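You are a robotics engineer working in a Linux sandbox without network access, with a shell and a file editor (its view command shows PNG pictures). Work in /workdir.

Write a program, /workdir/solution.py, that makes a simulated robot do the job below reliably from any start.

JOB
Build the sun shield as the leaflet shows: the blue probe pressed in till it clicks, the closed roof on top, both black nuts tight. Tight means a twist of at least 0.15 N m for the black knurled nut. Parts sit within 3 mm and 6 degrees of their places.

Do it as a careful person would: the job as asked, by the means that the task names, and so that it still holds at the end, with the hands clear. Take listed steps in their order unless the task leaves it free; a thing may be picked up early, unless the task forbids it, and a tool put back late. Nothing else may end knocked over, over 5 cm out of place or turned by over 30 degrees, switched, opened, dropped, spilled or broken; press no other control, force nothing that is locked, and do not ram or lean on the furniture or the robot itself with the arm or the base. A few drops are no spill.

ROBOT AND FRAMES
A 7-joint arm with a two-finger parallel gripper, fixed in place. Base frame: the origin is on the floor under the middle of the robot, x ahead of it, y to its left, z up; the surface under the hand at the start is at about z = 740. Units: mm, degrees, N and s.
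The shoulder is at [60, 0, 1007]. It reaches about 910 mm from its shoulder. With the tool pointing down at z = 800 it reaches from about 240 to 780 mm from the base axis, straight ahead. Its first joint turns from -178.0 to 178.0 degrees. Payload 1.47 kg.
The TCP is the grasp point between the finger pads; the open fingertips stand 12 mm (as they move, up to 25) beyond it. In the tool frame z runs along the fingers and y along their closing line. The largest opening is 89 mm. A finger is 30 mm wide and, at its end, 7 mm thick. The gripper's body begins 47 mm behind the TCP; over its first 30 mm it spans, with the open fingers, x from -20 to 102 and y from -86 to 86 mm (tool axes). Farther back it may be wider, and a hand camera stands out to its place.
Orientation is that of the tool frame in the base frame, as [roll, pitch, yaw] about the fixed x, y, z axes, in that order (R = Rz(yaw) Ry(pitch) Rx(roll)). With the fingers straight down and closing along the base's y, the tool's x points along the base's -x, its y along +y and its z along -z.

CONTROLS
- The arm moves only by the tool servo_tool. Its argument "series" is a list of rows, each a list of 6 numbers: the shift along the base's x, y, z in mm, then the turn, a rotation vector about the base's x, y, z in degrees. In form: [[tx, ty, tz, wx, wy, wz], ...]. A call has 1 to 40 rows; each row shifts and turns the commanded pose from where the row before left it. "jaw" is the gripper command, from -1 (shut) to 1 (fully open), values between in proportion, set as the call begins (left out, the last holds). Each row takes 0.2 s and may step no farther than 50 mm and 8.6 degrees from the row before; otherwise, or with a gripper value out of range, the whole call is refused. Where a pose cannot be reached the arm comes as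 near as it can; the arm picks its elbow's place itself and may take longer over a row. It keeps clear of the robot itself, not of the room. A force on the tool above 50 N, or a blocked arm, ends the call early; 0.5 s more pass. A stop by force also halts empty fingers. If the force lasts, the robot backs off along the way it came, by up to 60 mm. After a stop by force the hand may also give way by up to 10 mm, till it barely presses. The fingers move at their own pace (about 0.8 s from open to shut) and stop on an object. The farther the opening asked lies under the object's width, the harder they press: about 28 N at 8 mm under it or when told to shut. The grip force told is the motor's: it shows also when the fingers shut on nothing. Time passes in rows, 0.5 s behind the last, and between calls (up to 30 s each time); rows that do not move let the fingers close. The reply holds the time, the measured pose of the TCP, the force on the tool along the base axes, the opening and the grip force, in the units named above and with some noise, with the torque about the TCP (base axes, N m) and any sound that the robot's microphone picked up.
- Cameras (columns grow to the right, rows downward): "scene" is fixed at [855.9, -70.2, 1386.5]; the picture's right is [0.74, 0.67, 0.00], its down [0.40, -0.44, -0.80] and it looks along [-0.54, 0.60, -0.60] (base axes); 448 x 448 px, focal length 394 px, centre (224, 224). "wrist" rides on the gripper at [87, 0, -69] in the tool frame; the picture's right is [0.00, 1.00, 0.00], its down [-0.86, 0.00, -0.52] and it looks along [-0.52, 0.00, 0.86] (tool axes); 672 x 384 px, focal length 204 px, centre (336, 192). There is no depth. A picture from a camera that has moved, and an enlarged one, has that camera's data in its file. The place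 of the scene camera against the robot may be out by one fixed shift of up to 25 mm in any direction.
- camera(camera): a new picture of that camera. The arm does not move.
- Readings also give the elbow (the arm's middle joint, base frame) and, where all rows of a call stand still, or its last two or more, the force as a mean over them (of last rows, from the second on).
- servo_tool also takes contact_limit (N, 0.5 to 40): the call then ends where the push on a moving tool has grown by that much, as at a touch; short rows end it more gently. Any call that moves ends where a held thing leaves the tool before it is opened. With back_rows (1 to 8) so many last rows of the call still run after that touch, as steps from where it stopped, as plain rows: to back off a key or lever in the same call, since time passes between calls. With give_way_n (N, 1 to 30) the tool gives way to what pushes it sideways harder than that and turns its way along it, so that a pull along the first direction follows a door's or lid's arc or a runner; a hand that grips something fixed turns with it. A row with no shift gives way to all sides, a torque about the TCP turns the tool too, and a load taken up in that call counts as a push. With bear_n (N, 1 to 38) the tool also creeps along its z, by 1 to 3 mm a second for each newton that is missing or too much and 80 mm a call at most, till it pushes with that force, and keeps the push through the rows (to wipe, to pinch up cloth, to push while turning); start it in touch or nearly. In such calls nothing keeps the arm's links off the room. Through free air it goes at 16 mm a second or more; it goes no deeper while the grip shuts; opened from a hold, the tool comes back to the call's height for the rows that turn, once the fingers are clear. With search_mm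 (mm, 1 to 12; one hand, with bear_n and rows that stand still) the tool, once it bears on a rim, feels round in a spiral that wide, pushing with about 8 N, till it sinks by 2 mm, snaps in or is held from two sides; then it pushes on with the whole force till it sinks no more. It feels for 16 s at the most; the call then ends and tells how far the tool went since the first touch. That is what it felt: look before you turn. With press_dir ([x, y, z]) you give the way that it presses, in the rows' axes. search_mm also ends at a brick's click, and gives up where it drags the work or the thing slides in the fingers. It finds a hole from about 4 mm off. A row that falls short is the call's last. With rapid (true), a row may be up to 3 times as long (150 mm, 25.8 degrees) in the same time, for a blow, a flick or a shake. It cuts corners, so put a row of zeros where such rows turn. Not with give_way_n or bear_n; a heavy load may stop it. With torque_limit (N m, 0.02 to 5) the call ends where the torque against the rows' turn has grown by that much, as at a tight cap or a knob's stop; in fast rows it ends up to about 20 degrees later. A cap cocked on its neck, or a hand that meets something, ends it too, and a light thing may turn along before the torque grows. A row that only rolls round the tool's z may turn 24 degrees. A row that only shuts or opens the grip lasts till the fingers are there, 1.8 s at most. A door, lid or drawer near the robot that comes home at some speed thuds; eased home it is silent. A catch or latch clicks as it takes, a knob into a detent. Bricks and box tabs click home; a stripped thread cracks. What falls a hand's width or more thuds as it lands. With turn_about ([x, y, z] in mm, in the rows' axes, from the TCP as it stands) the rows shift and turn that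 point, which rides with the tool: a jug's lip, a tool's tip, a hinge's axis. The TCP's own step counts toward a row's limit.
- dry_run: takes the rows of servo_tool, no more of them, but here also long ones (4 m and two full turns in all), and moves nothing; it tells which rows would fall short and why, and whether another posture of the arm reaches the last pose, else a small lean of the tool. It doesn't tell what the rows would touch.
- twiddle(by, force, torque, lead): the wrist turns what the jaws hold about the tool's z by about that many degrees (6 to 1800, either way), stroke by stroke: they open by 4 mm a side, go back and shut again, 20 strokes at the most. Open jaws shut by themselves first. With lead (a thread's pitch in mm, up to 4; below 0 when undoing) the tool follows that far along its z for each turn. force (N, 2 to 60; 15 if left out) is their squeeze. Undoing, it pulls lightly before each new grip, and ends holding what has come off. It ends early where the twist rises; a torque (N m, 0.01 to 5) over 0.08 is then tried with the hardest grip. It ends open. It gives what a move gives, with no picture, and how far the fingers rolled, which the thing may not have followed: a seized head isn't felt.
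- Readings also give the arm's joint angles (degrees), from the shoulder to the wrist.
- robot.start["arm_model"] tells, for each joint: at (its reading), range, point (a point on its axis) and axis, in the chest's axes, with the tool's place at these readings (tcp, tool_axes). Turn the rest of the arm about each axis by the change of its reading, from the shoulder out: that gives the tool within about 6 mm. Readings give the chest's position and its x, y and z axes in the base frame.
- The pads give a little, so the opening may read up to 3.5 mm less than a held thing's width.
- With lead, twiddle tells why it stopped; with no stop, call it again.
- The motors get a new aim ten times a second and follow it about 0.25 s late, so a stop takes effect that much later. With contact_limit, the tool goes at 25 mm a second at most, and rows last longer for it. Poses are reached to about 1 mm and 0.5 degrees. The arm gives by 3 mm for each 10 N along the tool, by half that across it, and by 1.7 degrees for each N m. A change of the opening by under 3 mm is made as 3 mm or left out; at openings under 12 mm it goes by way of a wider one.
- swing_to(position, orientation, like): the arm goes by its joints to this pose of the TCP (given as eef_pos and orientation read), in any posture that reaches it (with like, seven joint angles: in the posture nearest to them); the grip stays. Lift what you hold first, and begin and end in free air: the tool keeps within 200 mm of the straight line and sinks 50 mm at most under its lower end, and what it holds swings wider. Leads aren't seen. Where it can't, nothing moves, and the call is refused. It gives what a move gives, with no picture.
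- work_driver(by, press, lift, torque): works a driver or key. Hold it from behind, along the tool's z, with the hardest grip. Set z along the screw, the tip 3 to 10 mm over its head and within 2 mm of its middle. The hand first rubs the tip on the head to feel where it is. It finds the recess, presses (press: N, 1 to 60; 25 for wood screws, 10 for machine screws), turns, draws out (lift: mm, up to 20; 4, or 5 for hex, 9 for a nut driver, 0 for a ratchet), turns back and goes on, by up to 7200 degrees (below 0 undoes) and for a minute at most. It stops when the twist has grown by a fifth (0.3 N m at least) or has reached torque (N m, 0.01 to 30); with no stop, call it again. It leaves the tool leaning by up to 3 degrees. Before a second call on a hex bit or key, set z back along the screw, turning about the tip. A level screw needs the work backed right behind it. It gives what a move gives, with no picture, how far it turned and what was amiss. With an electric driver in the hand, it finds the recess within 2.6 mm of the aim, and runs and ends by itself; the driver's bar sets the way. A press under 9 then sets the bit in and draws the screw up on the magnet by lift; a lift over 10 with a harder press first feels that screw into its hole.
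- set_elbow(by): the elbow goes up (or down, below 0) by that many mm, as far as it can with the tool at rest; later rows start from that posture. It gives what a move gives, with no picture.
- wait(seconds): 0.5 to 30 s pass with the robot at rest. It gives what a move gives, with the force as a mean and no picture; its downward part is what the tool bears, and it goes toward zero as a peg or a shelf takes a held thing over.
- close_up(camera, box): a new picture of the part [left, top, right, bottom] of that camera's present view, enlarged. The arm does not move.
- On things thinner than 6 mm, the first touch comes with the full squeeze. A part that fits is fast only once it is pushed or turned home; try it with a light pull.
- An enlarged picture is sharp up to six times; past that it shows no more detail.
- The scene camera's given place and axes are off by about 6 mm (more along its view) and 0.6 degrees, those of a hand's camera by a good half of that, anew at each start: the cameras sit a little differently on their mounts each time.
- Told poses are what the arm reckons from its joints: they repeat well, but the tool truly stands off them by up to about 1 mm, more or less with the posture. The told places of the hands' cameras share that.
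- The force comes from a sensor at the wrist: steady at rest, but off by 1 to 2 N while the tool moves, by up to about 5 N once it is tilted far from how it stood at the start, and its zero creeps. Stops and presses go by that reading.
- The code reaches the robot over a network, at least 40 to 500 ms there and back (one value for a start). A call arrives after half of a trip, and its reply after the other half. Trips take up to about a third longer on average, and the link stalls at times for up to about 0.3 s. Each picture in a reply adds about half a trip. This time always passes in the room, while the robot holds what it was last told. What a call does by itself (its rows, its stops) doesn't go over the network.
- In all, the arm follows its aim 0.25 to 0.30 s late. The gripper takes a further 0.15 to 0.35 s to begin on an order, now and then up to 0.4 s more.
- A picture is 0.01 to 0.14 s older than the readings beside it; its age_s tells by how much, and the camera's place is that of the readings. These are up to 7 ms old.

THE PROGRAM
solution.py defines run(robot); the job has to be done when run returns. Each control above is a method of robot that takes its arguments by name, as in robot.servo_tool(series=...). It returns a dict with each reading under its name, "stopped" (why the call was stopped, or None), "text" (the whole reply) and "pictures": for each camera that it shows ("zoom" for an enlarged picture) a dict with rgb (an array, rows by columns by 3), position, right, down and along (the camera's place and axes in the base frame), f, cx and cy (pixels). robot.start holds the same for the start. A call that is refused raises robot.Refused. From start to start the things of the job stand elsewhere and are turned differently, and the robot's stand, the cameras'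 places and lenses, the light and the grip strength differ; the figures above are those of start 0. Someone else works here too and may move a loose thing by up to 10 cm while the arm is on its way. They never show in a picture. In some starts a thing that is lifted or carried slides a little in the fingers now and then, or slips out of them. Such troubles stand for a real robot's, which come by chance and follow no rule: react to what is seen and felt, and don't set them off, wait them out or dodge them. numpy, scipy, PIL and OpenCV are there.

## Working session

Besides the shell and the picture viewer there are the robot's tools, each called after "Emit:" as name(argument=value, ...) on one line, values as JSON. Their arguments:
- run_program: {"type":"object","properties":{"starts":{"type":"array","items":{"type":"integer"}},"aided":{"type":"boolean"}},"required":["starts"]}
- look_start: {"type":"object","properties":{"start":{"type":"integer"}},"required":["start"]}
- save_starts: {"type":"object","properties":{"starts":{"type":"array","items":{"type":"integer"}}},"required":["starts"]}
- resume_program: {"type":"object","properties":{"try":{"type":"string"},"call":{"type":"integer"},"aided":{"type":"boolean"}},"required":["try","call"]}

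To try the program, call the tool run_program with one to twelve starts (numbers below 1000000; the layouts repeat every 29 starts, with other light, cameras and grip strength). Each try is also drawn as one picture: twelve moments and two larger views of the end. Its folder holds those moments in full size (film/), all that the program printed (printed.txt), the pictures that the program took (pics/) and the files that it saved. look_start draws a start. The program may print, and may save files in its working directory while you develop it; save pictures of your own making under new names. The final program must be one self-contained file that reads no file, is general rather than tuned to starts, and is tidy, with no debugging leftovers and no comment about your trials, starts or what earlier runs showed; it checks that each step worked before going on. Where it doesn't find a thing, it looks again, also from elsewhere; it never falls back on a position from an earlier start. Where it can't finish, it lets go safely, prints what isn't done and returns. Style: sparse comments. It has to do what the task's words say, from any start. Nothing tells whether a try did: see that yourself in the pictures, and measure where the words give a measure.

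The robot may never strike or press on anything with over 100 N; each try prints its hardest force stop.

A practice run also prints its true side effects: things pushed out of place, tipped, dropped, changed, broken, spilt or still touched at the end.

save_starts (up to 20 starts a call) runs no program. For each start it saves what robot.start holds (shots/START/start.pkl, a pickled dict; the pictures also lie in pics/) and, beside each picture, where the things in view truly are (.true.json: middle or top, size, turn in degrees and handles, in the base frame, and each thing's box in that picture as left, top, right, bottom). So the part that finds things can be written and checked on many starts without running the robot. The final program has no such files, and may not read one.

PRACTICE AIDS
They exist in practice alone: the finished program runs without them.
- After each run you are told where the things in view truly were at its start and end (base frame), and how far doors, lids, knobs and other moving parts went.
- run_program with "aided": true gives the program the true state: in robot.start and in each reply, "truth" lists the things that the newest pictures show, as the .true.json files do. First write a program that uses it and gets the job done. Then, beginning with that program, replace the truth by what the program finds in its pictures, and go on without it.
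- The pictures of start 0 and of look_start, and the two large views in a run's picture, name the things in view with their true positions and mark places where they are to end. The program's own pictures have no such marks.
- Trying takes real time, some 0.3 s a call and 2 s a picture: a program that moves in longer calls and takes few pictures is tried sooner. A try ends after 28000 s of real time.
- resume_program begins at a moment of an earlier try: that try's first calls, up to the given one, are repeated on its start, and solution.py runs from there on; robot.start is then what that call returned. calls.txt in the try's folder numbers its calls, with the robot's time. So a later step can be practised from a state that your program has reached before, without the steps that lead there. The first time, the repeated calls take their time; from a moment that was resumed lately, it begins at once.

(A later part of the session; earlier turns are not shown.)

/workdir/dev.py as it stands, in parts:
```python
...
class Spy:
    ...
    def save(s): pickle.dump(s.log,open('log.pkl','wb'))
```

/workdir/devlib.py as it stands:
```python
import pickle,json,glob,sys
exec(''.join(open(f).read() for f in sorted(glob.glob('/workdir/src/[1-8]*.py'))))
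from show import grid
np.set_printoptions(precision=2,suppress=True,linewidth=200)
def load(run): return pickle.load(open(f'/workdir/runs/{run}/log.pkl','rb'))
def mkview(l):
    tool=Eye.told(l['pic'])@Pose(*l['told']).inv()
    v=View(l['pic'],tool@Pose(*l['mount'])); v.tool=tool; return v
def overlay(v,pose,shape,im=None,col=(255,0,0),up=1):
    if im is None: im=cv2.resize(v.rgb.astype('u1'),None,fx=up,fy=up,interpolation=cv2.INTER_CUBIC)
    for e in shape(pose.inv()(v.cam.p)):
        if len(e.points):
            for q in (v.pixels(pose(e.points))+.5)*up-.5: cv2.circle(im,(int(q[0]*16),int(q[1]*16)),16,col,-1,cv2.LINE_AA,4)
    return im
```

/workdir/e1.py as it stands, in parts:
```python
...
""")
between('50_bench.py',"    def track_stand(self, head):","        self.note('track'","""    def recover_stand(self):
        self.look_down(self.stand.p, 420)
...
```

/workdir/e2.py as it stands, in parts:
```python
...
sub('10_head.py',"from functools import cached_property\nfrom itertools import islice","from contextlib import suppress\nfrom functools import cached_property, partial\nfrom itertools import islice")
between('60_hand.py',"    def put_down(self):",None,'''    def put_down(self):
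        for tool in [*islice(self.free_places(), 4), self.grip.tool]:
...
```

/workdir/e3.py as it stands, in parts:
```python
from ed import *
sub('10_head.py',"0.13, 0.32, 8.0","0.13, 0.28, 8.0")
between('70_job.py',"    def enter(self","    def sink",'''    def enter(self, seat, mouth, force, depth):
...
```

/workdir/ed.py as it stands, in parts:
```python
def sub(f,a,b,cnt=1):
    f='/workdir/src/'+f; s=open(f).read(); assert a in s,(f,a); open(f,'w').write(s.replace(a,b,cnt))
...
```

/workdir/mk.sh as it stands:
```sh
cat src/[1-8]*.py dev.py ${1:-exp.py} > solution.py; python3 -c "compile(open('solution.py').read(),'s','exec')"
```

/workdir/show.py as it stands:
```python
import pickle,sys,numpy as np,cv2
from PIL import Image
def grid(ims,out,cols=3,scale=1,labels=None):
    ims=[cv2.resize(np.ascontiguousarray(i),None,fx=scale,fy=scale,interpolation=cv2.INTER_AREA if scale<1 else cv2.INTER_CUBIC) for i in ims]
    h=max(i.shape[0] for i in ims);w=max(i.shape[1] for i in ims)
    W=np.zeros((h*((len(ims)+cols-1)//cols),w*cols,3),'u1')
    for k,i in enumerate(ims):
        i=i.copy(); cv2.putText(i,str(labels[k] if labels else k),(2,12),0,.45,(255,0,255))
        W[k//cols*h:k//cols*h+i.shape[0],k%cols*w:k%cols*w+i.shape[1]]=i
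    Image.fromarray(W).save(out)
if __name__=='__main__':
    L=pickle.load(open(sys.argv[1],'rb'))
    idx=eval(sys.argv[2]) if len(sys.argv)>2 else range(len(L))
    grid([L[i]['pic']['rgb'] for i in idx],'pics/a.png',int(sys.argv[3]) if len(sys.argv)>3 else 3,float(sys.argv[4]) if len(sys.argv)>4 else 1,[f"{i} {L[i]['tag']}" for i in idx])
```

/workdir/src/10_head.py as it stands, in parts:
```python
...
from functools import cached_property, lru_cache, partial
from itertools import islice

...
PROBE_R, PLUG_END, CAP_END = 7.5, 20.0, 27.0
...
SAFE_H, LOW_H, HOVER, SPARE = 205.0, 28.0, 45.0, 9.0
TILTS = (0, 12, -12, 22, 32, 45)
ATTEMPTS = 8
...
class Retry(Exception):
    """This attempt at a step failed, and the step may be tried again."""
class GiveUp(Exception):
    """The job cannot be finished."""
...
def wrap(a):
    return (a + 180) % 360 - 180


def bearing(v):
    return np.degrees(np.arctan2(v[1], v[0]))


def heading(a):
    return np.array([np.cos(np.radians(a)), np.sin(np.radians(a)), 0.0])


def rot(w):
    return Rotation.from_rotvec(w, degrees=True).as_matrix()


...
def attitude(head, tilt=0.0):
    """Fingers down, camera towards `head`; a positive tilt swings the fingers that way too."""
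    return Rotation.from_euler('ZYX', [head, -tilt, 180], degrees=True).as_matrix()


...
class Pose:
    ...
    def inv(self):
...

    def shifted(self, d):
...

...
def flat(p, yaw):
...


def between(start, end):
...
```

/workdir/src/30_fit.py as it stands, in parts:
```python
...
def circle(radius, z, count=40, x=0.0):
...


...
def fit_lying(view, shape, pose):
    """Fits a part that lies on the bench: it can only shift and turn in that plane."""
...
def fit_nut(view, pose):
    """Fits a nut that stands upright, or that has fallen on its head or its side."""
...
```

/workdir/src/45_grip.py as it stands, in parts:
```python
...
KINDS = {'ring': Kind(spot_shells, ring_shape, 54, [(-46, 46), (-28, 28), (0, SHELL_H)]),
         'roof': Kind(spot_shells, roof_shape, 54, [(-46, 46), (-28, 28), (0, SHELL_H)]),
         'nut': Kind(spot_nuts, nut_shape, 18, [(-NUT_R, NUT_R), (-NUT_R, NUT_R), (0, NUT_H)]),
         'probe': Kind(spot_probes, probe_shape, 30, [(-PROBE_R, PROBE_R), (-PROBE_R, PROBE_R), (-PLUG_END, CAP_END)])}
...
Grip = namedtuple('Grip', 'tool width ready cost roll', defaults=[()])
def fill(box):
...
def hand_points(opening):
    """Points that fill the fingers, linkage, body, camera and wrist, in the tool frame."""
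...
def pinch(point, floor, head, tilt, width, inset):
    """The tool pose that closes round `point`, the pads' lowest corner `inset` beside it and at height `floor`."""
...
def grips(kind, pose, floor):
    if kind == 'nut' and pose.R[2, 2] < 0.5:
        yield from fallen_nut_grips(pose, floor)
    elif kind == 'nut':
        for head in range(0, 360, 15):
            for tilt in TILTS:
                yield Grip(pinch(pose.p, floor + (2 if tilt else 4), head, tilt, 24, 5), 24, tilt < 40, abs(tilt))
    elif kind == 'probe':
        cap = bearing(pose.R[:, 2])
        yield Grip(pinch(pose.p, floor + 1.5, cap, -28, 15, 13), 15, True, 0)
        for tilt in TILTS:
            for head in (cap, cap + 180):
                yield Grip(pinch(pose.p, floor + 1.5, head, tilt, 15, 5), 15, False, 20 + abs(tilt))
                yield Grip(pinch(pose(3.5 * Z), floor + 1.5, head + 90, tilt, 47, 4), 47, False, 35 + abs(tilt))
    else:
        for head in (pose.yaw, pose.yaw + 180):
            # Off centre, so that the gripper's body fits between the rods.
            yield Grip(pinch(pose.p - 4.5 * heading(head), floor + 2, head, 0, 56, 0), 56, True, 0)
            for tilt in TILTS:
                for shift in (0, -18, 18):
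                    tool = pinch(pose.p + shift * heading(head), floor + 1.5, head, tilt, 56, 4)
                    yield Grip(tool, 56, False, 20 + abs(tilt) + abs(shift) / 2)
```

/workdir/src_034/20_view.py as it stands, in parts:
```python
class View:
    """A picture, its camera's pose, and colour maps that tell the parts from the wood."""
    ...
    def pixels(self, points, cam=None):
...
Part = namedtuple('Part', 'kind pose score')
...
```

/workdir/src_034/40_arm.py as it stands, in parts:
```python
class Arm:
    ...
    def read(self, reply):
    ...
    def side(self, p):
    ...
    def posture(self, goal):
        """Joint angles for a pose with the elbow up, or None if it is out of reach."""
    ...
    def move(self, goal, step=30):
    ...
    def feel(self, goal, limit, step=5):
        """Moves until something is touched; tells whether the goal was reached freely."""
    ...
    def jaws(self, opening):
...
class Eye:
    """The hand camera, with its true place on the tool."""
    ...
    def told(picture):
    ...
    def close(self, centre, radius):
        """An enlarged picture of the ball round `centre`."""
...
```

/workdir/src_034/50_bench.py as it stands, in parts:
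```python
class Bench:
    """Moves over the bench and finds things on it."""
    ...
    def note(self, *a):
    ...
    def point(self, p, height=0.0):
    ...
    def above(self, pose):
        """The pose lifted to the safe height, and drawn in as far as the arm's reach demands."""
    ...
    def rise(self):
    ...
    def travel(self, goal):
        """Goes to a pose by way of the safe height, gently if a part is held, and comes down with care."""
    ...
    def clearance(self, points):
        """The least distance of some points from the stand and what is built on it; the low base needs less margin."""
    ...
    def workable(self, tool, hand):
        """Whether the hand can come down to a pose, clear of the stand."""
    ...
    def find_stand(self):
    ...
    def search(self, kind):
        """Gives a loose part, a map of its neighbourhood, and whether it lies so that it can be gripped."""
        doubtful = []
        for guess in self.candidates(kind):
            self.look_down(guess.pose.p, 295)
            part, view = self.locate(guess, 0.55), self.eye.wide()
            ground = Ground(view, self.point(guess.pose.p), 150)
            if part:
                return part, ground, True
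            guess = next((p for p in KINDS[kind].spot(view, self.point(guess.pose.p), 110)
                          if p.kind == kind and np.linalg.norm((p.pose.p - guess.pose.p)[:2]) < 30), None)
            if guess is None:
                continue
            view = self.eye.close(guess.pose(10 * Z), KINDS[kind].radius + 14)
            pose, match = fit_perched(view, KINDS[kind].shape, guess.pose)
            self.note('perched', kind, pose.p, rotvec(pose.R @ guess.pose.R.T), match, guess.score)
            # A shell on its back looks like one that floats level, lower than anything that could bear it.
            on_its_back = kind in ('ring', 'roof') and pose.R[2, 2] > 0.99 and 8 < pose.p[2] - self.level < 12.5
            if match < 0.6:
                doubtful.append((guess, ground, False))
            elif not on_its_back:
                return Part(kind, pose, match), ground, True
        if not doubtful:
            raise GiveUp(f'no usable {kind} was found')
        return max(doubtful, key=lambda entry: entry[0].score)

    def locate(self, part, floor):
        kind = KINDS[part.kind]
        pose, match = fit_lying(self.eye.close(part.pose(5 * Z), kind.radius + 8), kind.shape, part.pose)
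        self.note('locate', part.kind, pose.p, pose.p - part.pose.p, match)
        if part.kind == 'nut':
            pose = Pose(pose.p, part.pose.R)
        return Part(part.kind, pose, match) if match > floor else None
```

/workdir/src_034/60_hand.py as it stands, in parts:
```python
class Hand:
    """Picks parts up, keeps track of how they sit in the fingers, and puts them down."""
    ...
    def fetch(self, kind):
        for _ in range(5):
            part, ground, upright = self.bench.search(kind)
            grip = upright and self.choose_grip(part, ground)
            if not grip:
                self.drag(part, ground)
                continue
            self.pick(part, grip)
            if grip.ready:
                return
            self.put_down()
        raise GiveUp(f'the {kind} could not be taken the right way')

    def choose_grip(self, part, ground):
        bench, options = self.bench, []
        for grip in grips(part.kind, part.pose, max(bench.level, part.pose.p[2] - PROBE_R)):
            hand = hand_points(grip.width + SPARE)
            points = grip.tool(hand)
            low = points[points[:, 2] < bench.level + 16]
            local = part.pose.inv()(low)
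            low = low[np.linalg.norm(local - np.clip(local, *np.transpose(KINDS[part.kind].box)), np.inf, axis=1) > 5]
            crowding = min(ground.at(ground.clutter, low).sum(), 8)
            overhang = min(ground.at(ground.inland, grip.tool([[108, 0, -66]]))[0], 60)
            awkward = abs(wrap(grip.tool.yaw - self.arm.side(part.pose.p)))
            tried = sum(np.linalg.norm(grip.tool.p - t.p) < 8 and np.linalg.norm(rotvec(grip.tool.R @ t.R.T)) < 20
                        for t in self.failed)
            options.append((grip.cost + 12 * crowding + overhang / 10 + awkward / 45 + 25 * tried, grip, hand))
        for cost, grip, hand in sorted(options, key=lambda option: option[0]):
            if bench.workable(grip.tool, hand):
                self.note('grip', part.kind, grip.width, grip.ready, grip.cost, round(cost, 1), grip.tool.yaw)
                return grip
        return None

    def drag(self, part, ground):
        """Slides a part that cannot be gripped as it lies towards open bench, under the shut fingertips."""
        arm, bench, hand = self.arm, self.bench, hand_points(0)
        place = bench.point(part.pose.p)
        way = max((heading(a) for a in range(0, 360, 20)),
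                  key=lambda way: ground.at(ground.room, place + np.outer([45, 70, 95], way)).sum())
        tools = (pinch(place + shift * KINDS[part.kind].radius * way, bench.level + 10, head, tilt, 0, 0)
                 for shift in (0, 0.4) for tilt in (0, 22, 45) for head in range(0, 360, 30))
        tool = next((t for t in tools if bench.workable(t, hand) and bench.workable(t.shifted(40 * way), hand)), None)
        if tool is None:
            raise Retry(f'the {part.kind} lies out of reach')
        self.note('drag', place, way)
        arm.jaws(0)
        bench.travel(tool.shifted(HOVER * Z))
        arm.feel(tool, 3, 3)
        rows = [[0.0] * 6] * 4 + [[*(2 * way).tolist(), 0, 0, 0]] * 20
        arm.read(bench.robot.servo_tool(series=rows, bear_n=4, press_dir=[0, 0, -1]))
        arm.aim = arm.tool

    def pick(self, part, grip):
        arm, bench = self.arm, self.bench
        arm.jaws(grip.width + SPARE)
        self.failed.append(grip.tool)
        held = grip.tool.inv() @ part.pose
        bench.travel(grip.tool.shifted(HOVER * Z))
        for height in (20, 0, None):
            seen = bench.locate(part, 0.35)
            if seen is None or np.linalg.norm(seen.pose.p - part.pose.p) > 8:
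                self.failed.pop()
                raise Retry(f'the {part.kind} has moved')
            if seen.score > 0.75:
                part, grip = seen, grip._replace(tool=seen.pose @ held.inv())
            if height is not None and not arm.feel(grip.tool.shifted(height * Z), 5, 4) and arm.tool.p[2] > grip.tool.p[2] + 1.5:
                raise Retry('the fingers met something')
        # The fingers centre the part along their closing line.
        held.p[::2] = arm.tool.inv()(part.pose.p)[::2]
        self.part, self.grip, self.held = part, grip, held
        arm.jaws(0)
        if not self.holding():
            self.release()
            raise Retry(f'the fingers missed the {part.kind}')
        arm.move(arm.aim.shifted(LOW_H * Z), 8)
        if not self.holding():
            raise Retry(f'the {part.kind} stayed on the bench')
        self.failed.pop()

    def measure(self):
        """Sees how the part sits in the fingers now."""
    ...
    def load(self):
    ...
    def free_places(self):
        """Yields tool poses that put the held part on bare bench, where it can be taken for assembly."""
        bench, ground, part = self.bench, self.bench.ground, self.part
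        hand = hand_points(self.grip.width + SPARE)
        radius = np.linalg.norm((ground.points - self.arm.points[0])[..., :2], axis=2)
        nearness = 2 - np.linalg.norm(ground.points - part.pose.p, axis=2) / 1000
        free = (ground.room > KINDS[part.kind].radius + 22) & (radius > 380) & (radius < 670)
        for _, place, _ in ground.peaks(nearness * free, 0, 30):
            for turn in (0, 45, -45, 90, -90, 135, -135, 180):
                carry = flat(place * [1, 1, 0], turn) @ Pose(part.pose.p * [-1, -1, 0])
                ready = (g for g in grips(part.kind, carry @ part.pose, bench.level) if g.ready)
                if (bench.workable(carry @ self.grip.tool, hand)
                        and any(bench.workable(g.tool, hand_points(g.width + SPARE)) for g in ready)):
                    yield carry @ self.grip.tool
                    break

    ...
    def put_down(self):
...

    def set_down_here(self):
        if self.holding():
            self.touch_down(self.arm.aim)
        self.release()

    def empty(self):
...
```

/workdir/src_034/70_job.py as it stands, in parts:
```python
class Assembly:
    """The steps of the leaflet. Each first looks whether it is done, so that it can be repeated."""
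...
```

```bash
cd /workdir && python3 - <<'E'
from ed import *
sub('50_bench.py','''    def locate(self, part, floor):
        kind = KINDS[part.kind]
        pose, match = fit_lying(self.eye.close(part.pose(5 * Z), kind.radius + 8), kind.shape, part.pose)
        self.note('locate', part.kind, pose.p, pose.p - part.pose.p, match)
        if part.kind == 'nut':
            pose = Pose(pose.p, part.pose.R)
        return''','''    def locate(self, part, floor, first=False):
        kind = KINDS[part.kind]
        view = self.eye.close(part.pose(5 * Z), kind.radius + 8)
        pose, match = fit_lying(view, kind.shape, part.pose)
        if part.kind == 'nut':
            pose, match = fit_nut(view, pose) if first else (Pose(pose.p, part.pose.R), match)
        self.note('locate', part.kind, pose.p, pose.p - part.pose.p, pose.R[:, 2], match)
        self.robot.log[-1]['fit'] = (part.kind, pose.p, pose.R)
        return''')
sub('50_bench.py','self.locate(guess, 0.55), self','self.locate(guess, 0.55, first=True), self')
sub('60_hand.py','''        for _ in range(5):
            part, ground''','''        for _ in range(8):
            part, ground''')
sub('60_hand.py','''                return
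            self.put_down()
''','''                return
            if grip.roll:
                self.roll_over()
            else:
                self.put_down()
''')
sub('60_hand.py','''        bench, options = self.bench, []
        for grip in grips(part.kind, part.pose, max(bench.level, part.pose.p[2] - PROBE_R)):
            hand = hand_points(grip.width + SPARE)
            points = grip.tool(hand)
            low = points[points[:, 2] < bench.level + 16]
            local = part.pose.inv()(low)
            low = low[np.linalg.norm(local - np.clip(local, *np.transpose(KINDS[part.kind].box)), np.inf, axis=1) > 5]
''','''        bench, box, options = self.bench, KINDS[part.kind].box, []
        for grip in grips(part.kind, part.pose, max(bench.level, part.pose(fill(box))[:, 2].min())):
            points = grip.tool(hand_points(grip.width + SPARE))
            low = points[points[:, 2] < bench.level + 16]
            local = part.pose.inv()(low)
            low = low[np.linalg.norm(local - np.clip(local, *np.transpose(box)), np.inf, axis=1) > 5]
''')
sub('60_hand.py','''25 * tried, grip, hand))
        for cost, grip, hand in sorted(options, key=lambda option: option[0]):
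            if bench.workable(grip.tool, hand):
                self.note('grip', part.kind, grip.width, grip.ready, grip.cost, round(cost, 1), grip.tool.yaw)
                return grip
        return None
''','''25 * tried, grip))
        for cost, grip in sorted(options, key=lambda option: option[0]):
            if self.can_use(grip):
                self.note('grip', part.kind, grip.width, grip.ready, len(grip.roll), grip.cost, round(cost, 1), grip.tool.yaw)
                return grip
        return None

    def can_use(self, grip):
        return all(self.bench.workable(tool, hand_points(grip.width + SPARE)) for tool in (grip.tool, *grip.roll))
''')
sub('60_hand.py','''                ready = (g for g in grips(part.kind, carry @ part.pose, bench.level) if g.ready)
                if (bench.workable(carry @ self.grip.tool, hand)
                        and any(bench.workable(g.tool, hand_points(g.width + SPARE)) for g in ready)):
''','''                onward = (g for g in grips(part.kind, carry @ part.pose, bench.level) if g.ready or g.roll)
                if bench.workable(carry @ self.grip.tool, hand) and any(map(self.can_use, onward)):
''')
sub('60_hand.py','''    def set_down_here(self):''','''    def roll_over(self):
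        for tool in self.grip.roll:
            self.arm.move(tool.shifted(LOW_H * Z), 8)
        self.set_down_here()
        self.bench.rise()

    def set_down_here(self):''')
E
cat > t_cover.py <<'E'
from devlib import *
import time,matplotlib; matplotlib.use('Agg'); import matplotlib.pyplot as plt
class R: pass
r=R(); r.start=pickle.load(open('shots/8/start.pkl','rb')); r.out=open('/dev/null','w')
b=Bench(r); h=Hand(b)
kind=sys.argv[1]; b.stacked=int(sys.argv[2]); b.plugged=kind!='probe'
rng=np.random.default_rng(0)
fig,ax=plt.subplots(2,2,figsize=(13,13))
for a,st in zip(ax.flat,[(454,494),(313,423),(489,317),(383,423)]):
    b.stand=flat([*st,740],-45); n=[0,0,0]
    for _ in range(int(sys.argv[3])):
        rad=KINDS[kind].radius*0.6+58+rng.uniform(0,1)**1.5*150; p=b.stand.p+rad*heading(rng.uniform(0,360)); yaw=rng.uniform(0,360)
        pose=Pose(p+7.5*Z,rot(yaw*Z)@rot(90*Y)) if kind=='probe' else flat(p,yaw if kind!='nut' else 0)
        if np.hypot(*(pose(fill(KINDS[kind].box))-b.stand.p)[:,:2].T).min()<(53 if kind=='nut' else 56): continue
        g=next((g for g in sorted(grips(kind,pose,740),key=lambda g:g.cost) if h.can_use(g)),None)
        k=2 if g is None else (0 if g.ready else 1); n[k]+=1
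        a.plot(*p[:2],'o',color='gbr'[k])
    a.add_patch(plt.Circle(st,58,fill=False)); a.set_aspect(1); a.set_title(str((st,n))); print(st,n,flush=True)
plt.tight_layout(); plt.savefig('pics/cover_%s.png'%kind,dpi=70)
E
python3 -c "import matplotlib" 2>&1; python3 - <<'E'
import pickle
for s in range(12):
    st=pickle.load(open(f'/workdir/shots/{s}/start.pkl','rb')); print(s,st['chest position'],st['eef_pos'])
E
```

```text
Traceback (most recent call last):
  File "<string>", line 1, in <module>
    import matplotlib
ModuleNotFoundError: No module named 'matplotlib'
0 [0.0, 0.2, 1007.1] [146.8, 475.2, 1088.2]
1 [0.0, 0.3, 1006.9] [384.1, 162.1, 989.5]
2 [-0.1, -0.0, 1006.9] [473.2, 247.6, 1087.3]
3 [0.1, -0.1, 1007.0] [448.6, 289.7, 991.7]
4 [0.1, 0.1, 1007.1] [412.8, 208.9, 1043.5]
5 [0.0, 0.1, 1007.0] [411.4, 65.1, 1094.0]
6 [0.0, 0.1, 1007.0] [187.1, 375.6, 1036.0]
7 [-0.2, -0.1, 1007.1] [334.2, 160.4, 1007.0]
8 [-0.0, 0.0, 1006.9] [31.4, 509.8, 1045.4]
9 [0.1, 0.0, 1006.9] [369.5, 170.1, 1001.0]
10 [-0.1, -0.0, 1007.1] [241.4, 433.8, 1080.5]
11 [0.2, -0.1, 1007.0] [233.5, 283.7, 1035.8]
```

```bash
cd /workdir && cat > t_cover.py <<'E'
from devlib import *
class R: pass
r=R(); r.start=pickle.load(open('shots/8/start.pkl','rb')); r.out=open('/dev/null','w')
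b=Bench(r); h=Hand(b)
kind=sys.argv[1]; b.stacked=int(sys.argv[2]); b.plugged=kind!='probe'
rng=np.random.default_rng(0); ims=[]
for st in [(454,494),(313,423),(489,317),(383,423)]:
    b.stand=flat([*st,740],-45); n=[0,0,0]; im=np.full((500,500,3),255,'u1')
    for _ in range(int(sys.argv[3])):
        rad=KINDS[kind].radius*0.6+58+rng.uniform(0,1)**1.5*130; p=b.stand.p+rad*heading(rng.uniform(0,360)); yaw=rng.uniform(0,360)
        pose=Pose(p+7.5*Z,rot(yaw*Z)@rot(90*Y)) if kind=='probe' else flat(p,yaw if kind!='nut' else 0)
        if np.hypot(*(pose(fill(KINDS[kind].box))-b.stand.p)[:,:2].T).min()<(53 if kind=='nut' else 56): continue
        g=next((g for g in sorted(grips(kind,pose,740),key=lambda g:g.cost) if h.can_use(g)),None)
        k=2 if g is None else (0 if g.ready else 1); n[k]+=1
        d=p-b.stand.p; cv2.circle(im,(int(250+d[0]),int(250-d[1])),4,[(0,160,0),(0,0,255),(255,0,0)][k],-1)
    cv2.circle(im,(250,250),58,(0,0,0)); ims.append(im); print(kind,st,n,flush=True)
grid(ims,'pics/cover_%s.png'%kind,2,1,['']*4)
E
(time python3 t_cover.py nut 4 150) 2>&1 | tail -8 & (python3 t_cover.py roof 3 150;  python3 t_cover.py probe 0 150); wait
```

```text
roof (454, 494) [74, 39, 17]
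roof (313, 423) [97, 24, 2]
roof (489, 317) [98, 22, 9]
roof (383, 423) [84, 35, 4]
probe (454, 494) [51, 89, 7]
probe (313, 423) [61, 79, 3]
nut (454, 494) [114, 21, 12]
nut (313, 423) [122, 23, 0]
nut (489, 317) [119, 16, 10]
nut (383, 423) [117, 22, 8]

real	1m10.194s
user	1m9.534s
sys	0m0.057s
probe (489, 317) [65, 71, 8]
probe (383, 423) [59, 75, 6]
```

```bash
cd /workdir && python3 -c "
from PIL import Image
ims=[Image.open(f'pics/cover_{k}.png').resize((600,600)) for k in ('nut','roof','probe')]
o=Image.new('RGB',(1800,600)); [o.paste(im,(600*i,0)) for i,im in enumerate(ims)]; o.save('pics/a.png')"
```

```text
(no output)
```

View /workdir/pics/a.png

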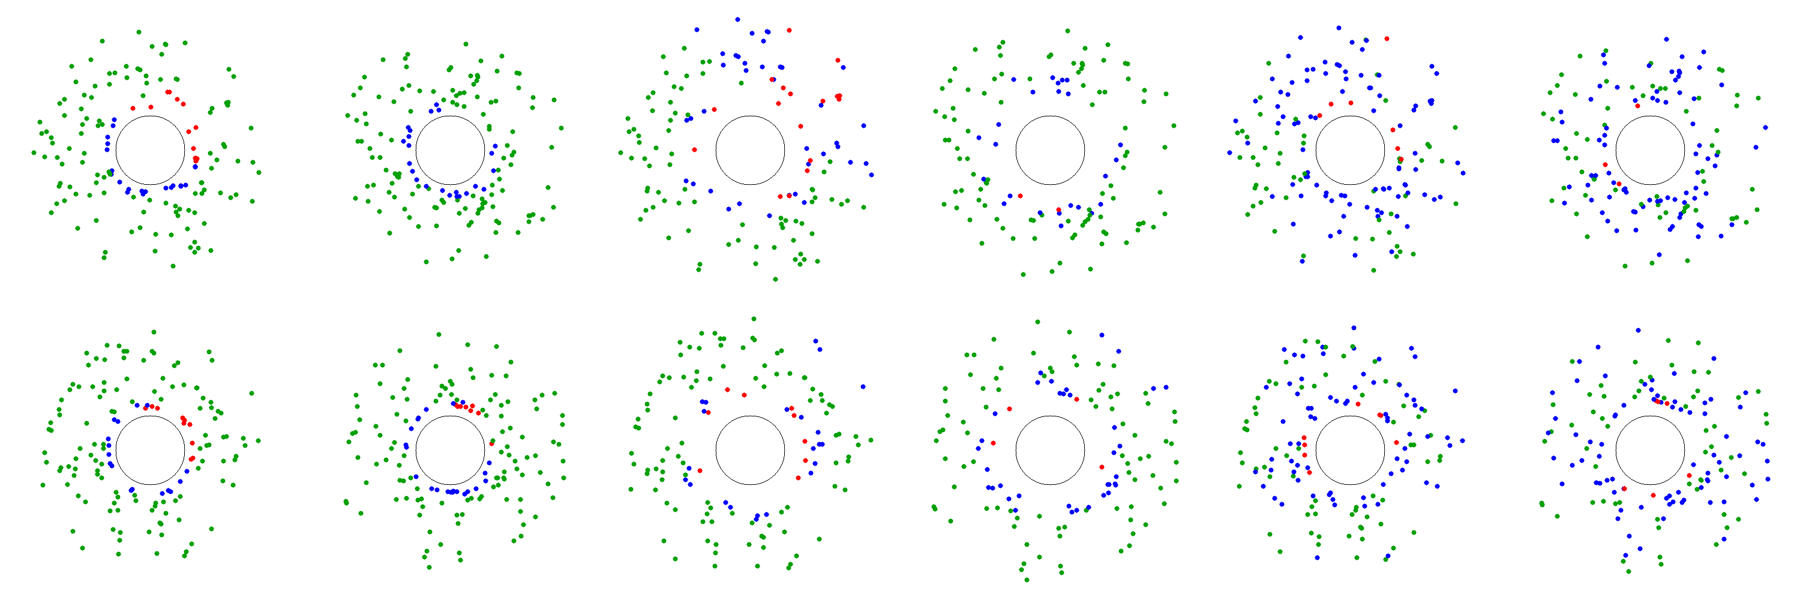

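```bash
cd /workdir && python3 - <<'E'
from ed import *
sub('10_head.py','TILTS = (0, 12, -12, 22, 32, 45)','TILTS = (0, 12, -12, 22, -22, 32, 45, 55)')
sub('45_grip.py','''                yield Grip(pinch(pose.p, floor + (2 if tilt else 4), head, tilt, 24, 5), 24, tilt < 40, abs(tilt))
''','''                yield Grip(pinch(pose.p, floor + (2 if tilt else 4), head, tilt, 24, 5), 24, -20 < tilt < 40, abs(tilt))
            for shift in (10, -10):
                yield Grip(pinch(pose.p + shift * heading(head), floor + 4, head, 0, 24, 0), 24, False, 40)
''')
sub('45_grip.py','for shift in (0, -18, 18):','for shift in (0, -18, 18, -32, 32):')
E
(time python3 t_cover.py nut 4 150) 2>&1 | tail -8 & (python3 t_cover.py roof 3 150;  python3 t_cover.py probe 0 150); wait;python3 -c "
from PIL import Image
ims=[Image.open(f'pics/cover_{k}.png').resize((600,600)) for k in ('nut','roof','probe')]
o=Image.new('RGB',(1800,600)); [o.paste(im,(600*i,0)) for i,im in enumerate(ims)]; o.save('pics/a.png')"
```

```text
roof (454, 494) [74, 46, 10]
roof (313, 423) [97, 25, 1]
roof (489, 317) [98, 29, 2]
roof (383, 423) [84, 38, 1]
probe (454, 494) [51, 90, 6]
probe (313, 423) [61, 82, 0]
nut (454, 494) [110, 27, 10]
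nut (313, 423) [114, 31, 0]
nut (489, 317) [105, 31, 9]
nut (383, 423) [100, 40, 7]

real	1m9.871s
user	1m9.426s
sys	0m0.064s
probe (489, 317) [65, 73, 6]
probe (383, 423) [59, 78, 3]
```

View /workdir/pics/a.png

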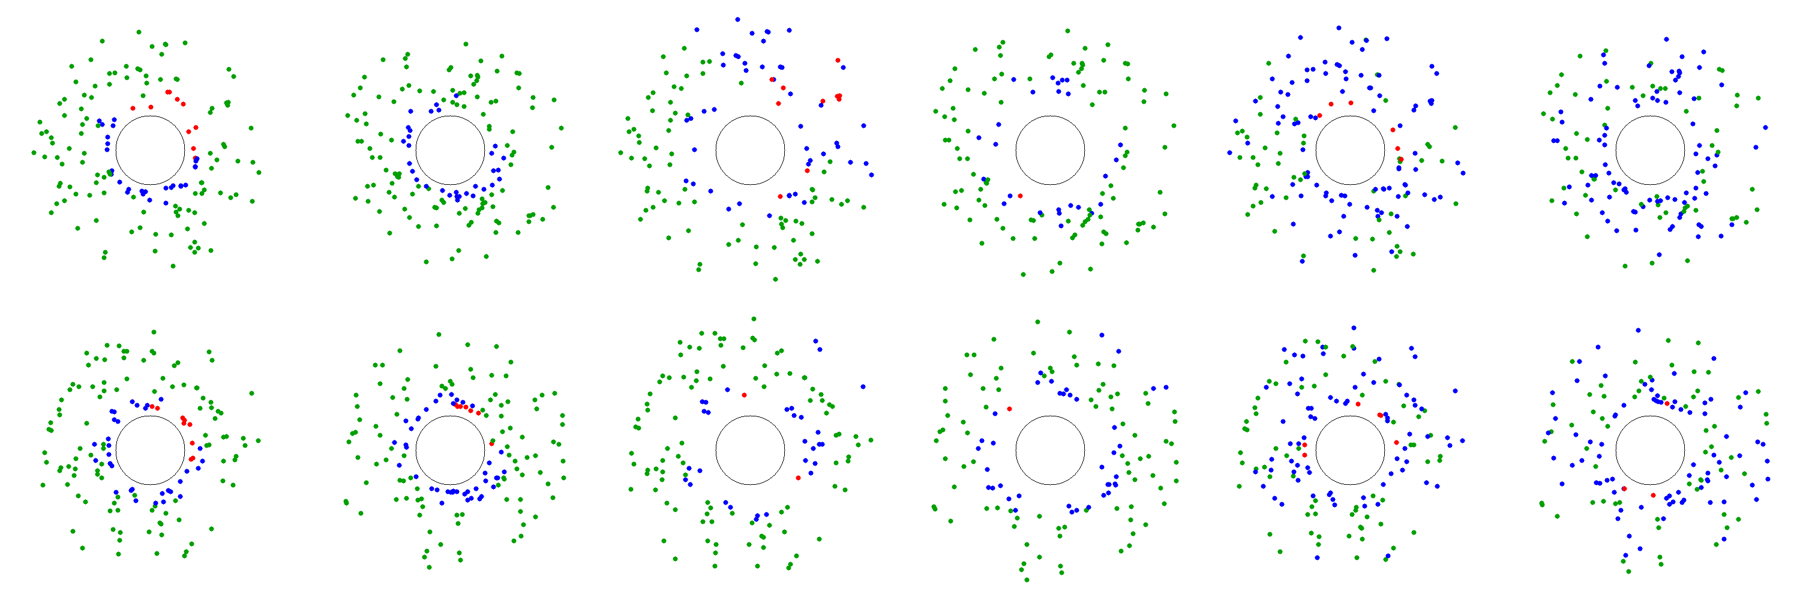

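```bash
cd /workdir && cat > t_why.py <<'E'
from devlib import *
class R: pass
r=R(); r.start=pickle.load(open('shots/8/start.pkl','rb')); r.out=open('/dev/null','w')
b=Bench(r); h=Hand(b); b.stacked=4; b.plugged=True; b.stand=flat([454,494,740],-45)
pose=flat([535,541,740],0); hand=hand_points(33)
for g in grips('nut',pose,740):
    c=b.clearance(g.tool(hand))
    if c>0:
        a=b.arm.posture(g.tool); ah=b.arm.posture(g.tool.shifted(45*Z)); top=b.above(g.tool.shifted(45*Z))
        if a is not None: print(round(g.tool.yaw),round(np.degrees(np.arcsin(g.tool.R[:,2]@heading(g.tool.yaw)))),g.cost,'clear',round(c,1),a.round(),None if ah is None else ah.round(),None if top is None else (top.p-g.tool.p, b.clearance(Pose((top.p+g.tool.p+45*Z)/2,g.tool.R)(hand))))
E
python3 t_why.py
```

```text
30 0 0 clear 0.0 [49. 71. -0. 37.  0. 72. 19.] None (array([-26.39, -30.06, 176.13]), np.float64(23.97827671211148))
45 0 0 clear 4.5 [49. 71. -0. 37.  0. 72.  4.] None (array([-26.39, -30.06, 176.13]), np.float64(27.55173373858395))
120 55 55 clear 0.1 [  33.   67.    0.   58.   61.   69. -118.] [  33.   62.    0.   60.   60.   70. -116.] (array([  0.  ,   0.  , 231.45]), np.float64(32.549294316407895))
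```

```bash
cd /workdir && python3 - <<'E'
from ed import *
sub('45_grip.py','''                yield Grip(pinch(pose.p, floor + (2 if tilt else 4), head, tilt, 24, 5), 24, -20 < tilt < 40, abs(tilt))
            for shift in (10, -10):
                yield Grip(pinch(pose.p + shift * heading(head), floor + 4, head, 0, 24, 0), 24, False, 40)
''','''                ready = -20 < tilt < 40
                yield Grip(pinch(pose.p, floor + (2 if tilt else 4), head, tilt, 24, 5), 24, ready, abs(tilt) + 20 * (not ready))
''')
between('60_hand.py','    def drag(self','    def pick(self','''    def shoves(self, part, ground):
        """Yields where the shut fingertips may start, the way to open bench, and whether they lie on top of the part."""
        bench, kind = self.bench, KINDS[part.kind]
        place, body = bench.point(part.pose.p), part.pose(fill(kind.box))
        room = {a: ground.at(ground.room, place + np.outer([50, 50 + kind.radius], heading(a))).min() for a in range(0, 360, 15)}
        angles = [a for a in sorted(room, key=room.get, reverse=True) if room[a] > min(10, max(room.values()) - 1)]
        for a in angles:
            way = heading(a)
            for turn, tilt in ((0, 0), (90, 0), (-90, 0), (180, 0), (0, 55), (90, 30), (-90, 30)):
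                tool = pinch(place, bench.level + 3, a + turn, tilt, 0, 0)
                tips = tool(hand_points(0))
                lead = (tips[tips[:, 2] < body[:, 2].max()] @ way).max()
                if bench.clearance(body + 25 * way) > -3:
                    yield tool.shifted(((body @ way).min() - lead - 5) * way), way, False
        for way, shift, tilt, head in product(map(heading, angles[:3]), (0, 0.5), (0, 22, 45), range(0, 360, 30)):
            yield pinch(place + shift * kind.radius * way, bench.level + 10, head, tilt, 0, 0), way, True

    def shove(self, part, ground):
        """Pushes or drags a part that cannot be gripped as it lies."""
        arm, bench, hand = self.arm, self.bench, hand_points(0)
        for start, way, on_top in self.shoves(part, ground):
            if bench.workable(start, hand) and bench.workable(start.shifted(46 * way), hand):
                self.note('shove', part.pose.p, start.p, start.yaw, start.R[:, 2], way, on_top)
                arm.jaws(0)
                bench.travel(start.shifted(HOVER * Z))
                if arm.feel(start, 3, 3):
                    arm.feel(start.shifted(46 * way), 6, 3)
                elif on_top:
                    rows = [[0.0] * 6] * 4 + [[*(2 * way).tolist(), 0, 0, 0]] * 23
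                    arm.read(bench.robot.servo_tool(series=rows, bear_n=4, press_dir=[0, 0, -1]))
                    arm.aim = arm.tool
                return
        raise Retry(f'the {part.kind} lies out of reach')

''')
sub('60_hand.py','self.drag(part, ground)','self.shove(part, ground)')
sub('10_head.py','import islice','import islice, product')
E
cat > t_cover2.py <<'E'
from devlib import *
class R: pass
r=R(); r.start=pickle.load(open('shots/8/start.pkl','rb')); r.out=open('/dev/null','w')
b=Bench(r); h=Hand(b)
kind=sys.argv[1]; b.stacked=int(sys.argv[2]); b.plugged=kind!='probe'
rng=np.random.default_rng(0); hand=hand_points(0)
class G:
    room=None
    def at(s,im,p): return np.clip(np.linalg.norm((p-b.stand.p)[:,:2],axis=1)-62,0,80)
def grip(pose): return next((g for g in sorted(grips(kind,pose,740),key=lambda g:g.cost) if h.can_use(g)),None)
for st in [(454,494),(313,423),(489,317),(383,423)]:
    b.stand=flat([*st,740],-45); res=[]
    for _ in range(int(sys.argv[3])):
        rad=KINDS[kind].radius*0.6+58+rng.uniform(0,1)**1.5*130; p=b.stand.p+rad*heading(rng.uniform(0,360)); yaw=rng.uniform(0,360)
        pose=Pose(p+7.5*Z,rot(yaw*Z)@rot(90*Y)) if kind=='probe' else flat(p,yaw if kind!='nut' else 0)
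        if np.hypot(*(pose(fill(KINDS[kind].box))-b.stand.p)[:,:2].T).min()<(53 if kind=='nut' else 56): continue
        s=''
        while grip(pose) is None and len(s)<4:
            o=next((o for o in h.shoves(Part(kind,pose,1),G()) if b.workable(o[0],hand) and b.workable(o[0].shifted(46*o[1]),hand)),None)
            if o is None: s+='X'; break
            s+='d' if o[2] else 'p'; pose=pose.shifted(41*o[1])
        if s: res.append(s)
    print(kind,st,res,flush=True)
E
(time python3 t_cover2.py nut 4 150) 2>&1 | tail -8 & (python3 t_cover2.py roof 3 150;  python3 t_cover2.py probe 0 150); wait
```

```text
nut (454, 494) ['X', 'X', 'd', 'X', 'X', 'X', 'd', 'X', 'X', 'd']
nut (313, 423) []
nut (489, 317) ['d', 'X', 'd', 'd', 'd', 'd', 'd', 'd', 'd']
nut (383, 423) ['X', 'd', 'd', 'd', 'X', 'X', 'd']

real	1m44.391s
user	1m43.456s
sys	0m0.060s
roof (454, 494) ['p', 'pX', 'pppX', 'pppp', 'pppp', 'pppp', 'pppX', 'p', 'pppX', 'pppp']
roof (313, 423) ['p']
roof (489, 317) ['p', 'p']
roof (383, 423) ['p']
probe (454, 494) ['d', 'p', 'pp', 'd', 'p', 'p']
probe (313, 423) []
probe (489, 317) ['p', 'p', 'p', 'p', 'p', 'p']
probe (383, 423) ['p', 'p', 'p']
```

```bash
cd /workdir && python3 - <<'E'
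import pickle
st=pickle.load(open('shots/8/start.pkl','rb')); print(st['arm_model'])
E
sed 's/^kind=sys.argv\[1\];/b.arm.low[3]=float(sys.argv[4]); kind=sys.argv[1];/' t_cover2.py > t_cover3.py; python3 t_cover3.py nut 4 150 22 & python3 t_cover3.py nut 4 150 10; wait; grep -rn "36" src_027/40_arm.py; ls exp*.py
```

```text
{'at': [92.89, 6.17, 0.31, 96.66, 0.04, 77.2, -86.87], 'range': [[-175.0, 175.0], [-116.0, 118.0], [-175.0, 175.0], [-3.0, 181.0], [-175.0, 175.0], [-95.0, 178.0], [-175.0, 175.0]], 'point': [[60.0, 0.0, 0.0], [60.0, 0.0, 0.0], [58.4, 31.4, 291.3], [55.5, 83.6, 285.7], [36.0, 434.2, 285.2], [36.0, 434.2, 285.2], [31.6, 510.0, 188.2]], 'axis': [[0.0, 0.0, 1.0], [-0.9987, -0.0504, 0.0], [-0.0054, 0.1073, 0.9942], [-0.9985, -0.0557, 0.0006], [-0.0544, 0.9735, -0.222], [-0.9985, -0.0555, 0.0012], [-0.0012, -0.0005, -1.0]], 'slides': [False, False, False, False, False, False, False], 'tcp': [31.4, 509.9, 38.4], 'tool_axes': [[-1.0, -0.0009, 0.0012], [-0.0009, 1.0, -0.0005], [-0.0012, -0.0005, -1.0]]}
nut (454, 494) ['X', 'X', 'd', 'X', 'X', 'X', 'd', 'X', 'X', 'd']
nut (313, 423) []
nut (454, 494) ['X', 'X', 'd', 'X', 'X', 'X', 'd', 'X', 'X', 'd']
nut (313, 423) []
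nut (489, 317) ['d', 'X', 'd', 'd', 'd', 'd', 'd', 'd', 'd']
nut (489, 317) ['d', 'X', 'd', 'd', 'd', 'd', 'd', 'd', 'd']
nut (383, 423) ['X', 'd', 'd', 'd', 'X', 'X', 'd']
nut (383, 423) ['X', 'd', 'd', 'd', 'X', 'X', 'd']
10:        self.low[2:4], self.high[2] = (-40, 36), 40  # keeps the elbow up, and from locking straight
72:        turn[0] += 360 * np.round((roll - (0 if angles is None else angles[6])) / 360)
exp.py
exp_drag.py
exp_drop.py
exp_enter.py
exp_press.py
exp_rec.py
exp_swing.py
exp_tq.py
```

```bash
cd /workdir && ls runs/034_start153/film | head -20; python3 -c "
from PIL import Image
import glob
fs=sorted(glob.glob('runs/034_start153/film/*'))
print([Image.open(f).size for f in fs if f.endswith('png')])"; cat runs/034_start153/film/*.json 2>/dev/null | head -5
```

```text
00_0s.png
01_26s.png
02_60s.png
03_87s.png
04_112s.png
05_141s.png
06_191s.png
07_237s.png
08_296s.png
09_371s.png
10_487s.png
11_575s.png
[(640, 400), (640, 400), (640, 400), (640, 400), (640, 400), (640, 400), (640, 400), (640, 400), (640, 400), (640, 400), (640, 400), (640, 400)]
```

View /workdir/runs/034_start153/film.png

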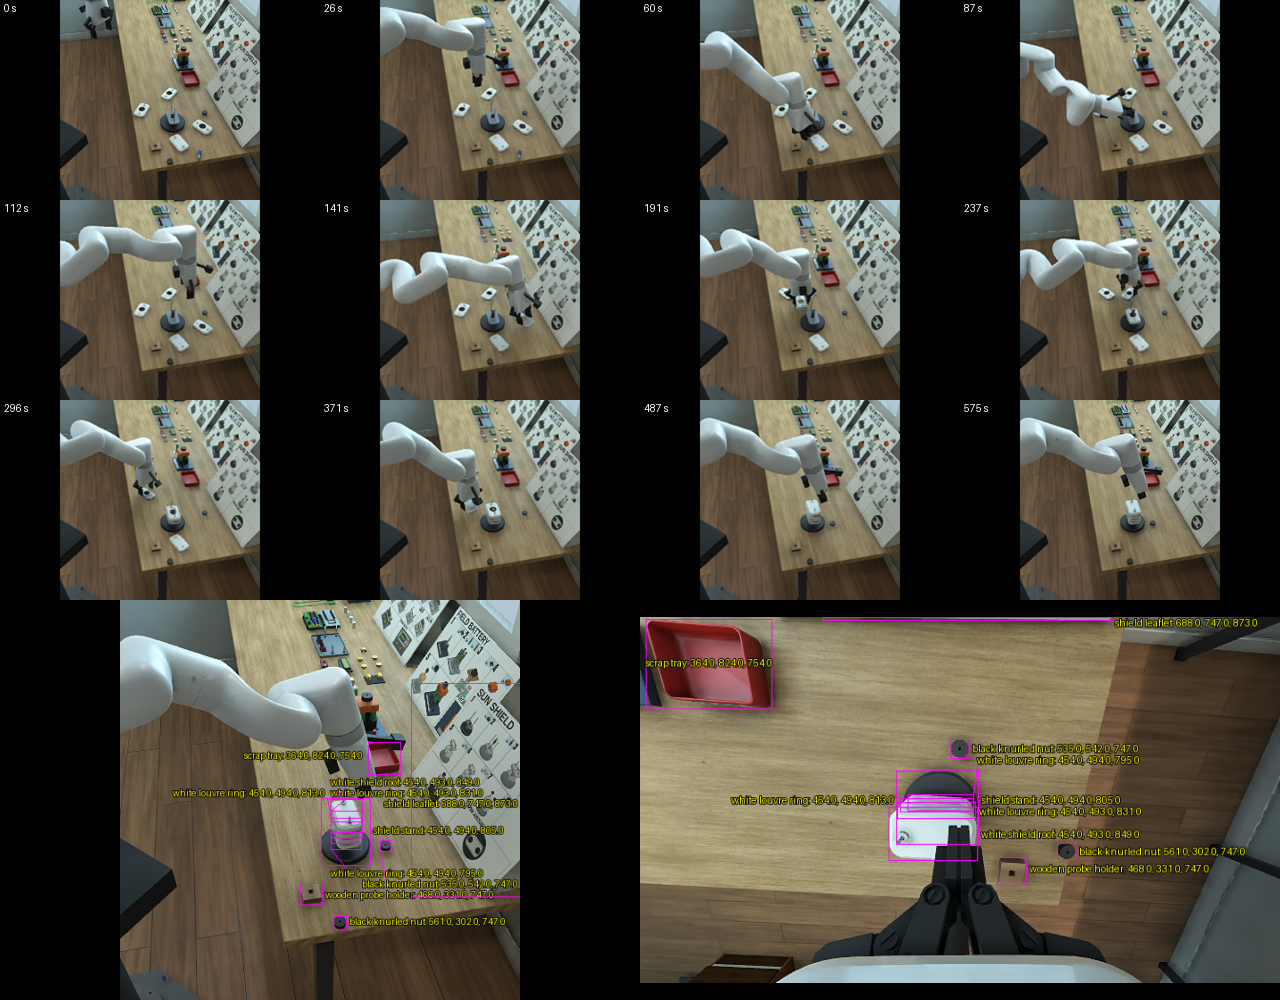

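```bash
cd /workdir && cat > exp_flip.py <<'E'
def run(robot):
    spy=Spy(robot); job=Assembly(spy); spy.job=job
    b,h,arm=job.bench,job.hand,job.arm
    try:
        if SHOW:
            arm.jaws(33)
            sc=robot.start['pictures']['scene']
            for head in (0,90,180):
                p=np.array([480,250,1000.]); a=bearing(p-sc['position'])
                b.travel(Pose(p,attitude(wrap(a+head-90))))
                v=View(sc,Eye.told(sc)); q=v.pixels(p+100*Z)
                spy.close_up(camera='scene',box=[q[0]-85,max(q[1]-85,0),q[0]+85,max(q[1]-85,0)+170])
        b.find_stand()
        part,ground,_=b.search('nut')
        place=[part.pose.p]
        cand=Bench.candidates
        def only(self,kind):
            for c in cand(self,kind):
                if np.linalg.norm((c.pose.p-place[0])[:2])<45: print('cand',c.pose.p,c.score); yield c
        Bench.candidates=only
        def truth(): print([(t['centre'],t['tilt']) for t in spy.truth if 'nut' in t['name']])
        def force(knurl,heads,floor,inset):
            for head in heads:
                g=Grip(pinch(knurl,floor,head,55,24,inset),24,False,0,[pinch(knurl,floor,head,t,24,18*(t<0)) for t in (35,15,0,-28)])
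                if h.can_use(g): break
            else: raise GiveUp('no forced roll')
            arm.jaws(33); b.travel(g.tool.shifted(HOVER*Z)); arm.feel(g.tool,5,4); arm.jaws(0); h.grip=g; h.held=Pose(np.zeros(3)); print('forced',head,arm.width)
            arm.move(arm.aim.shifted(LOW_H*Z),8); h.roll_over(); return head
        head=force(part.pose(9.1*Z),arm.side(part.pose.p)+np.array([90,-90,60,-60,120,-120]),b.level+1.2+2,5)
        part,ground,up=b.search('nut'); print('side?',part.pose.p,part.pose.R[:,2],part.score,up); truth(); place[0]=part.pose.p
        if INVERT:
            force(part.pose(9.1*Z),[bearing(part.pose.R[:,2])],b.level+1.2,7.3)
            part,ground,up=b.search('nut'); print('inverted?',part.pose.p,part.pose.R[:,2],part.score,up); truth(); place[0]=part.pose.p
        pd=Hand.touch_down
        def td(self,tool):
            r=pd(self,tool); place[0]=(arm.tool@self.held).p; print('touch down',r); return r
        Hand.touch_down=td
        h.fetch('nut'); h.measure(); print('held',h.held.p,h.held.R[:,2]); truth()
        h.empty()
    finally:
        Bench.candidates=cand; spy.save()
SHOW=True; INVERT=True
E
sh mk.sh exp_flip.py
```

```text
(no output)
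```

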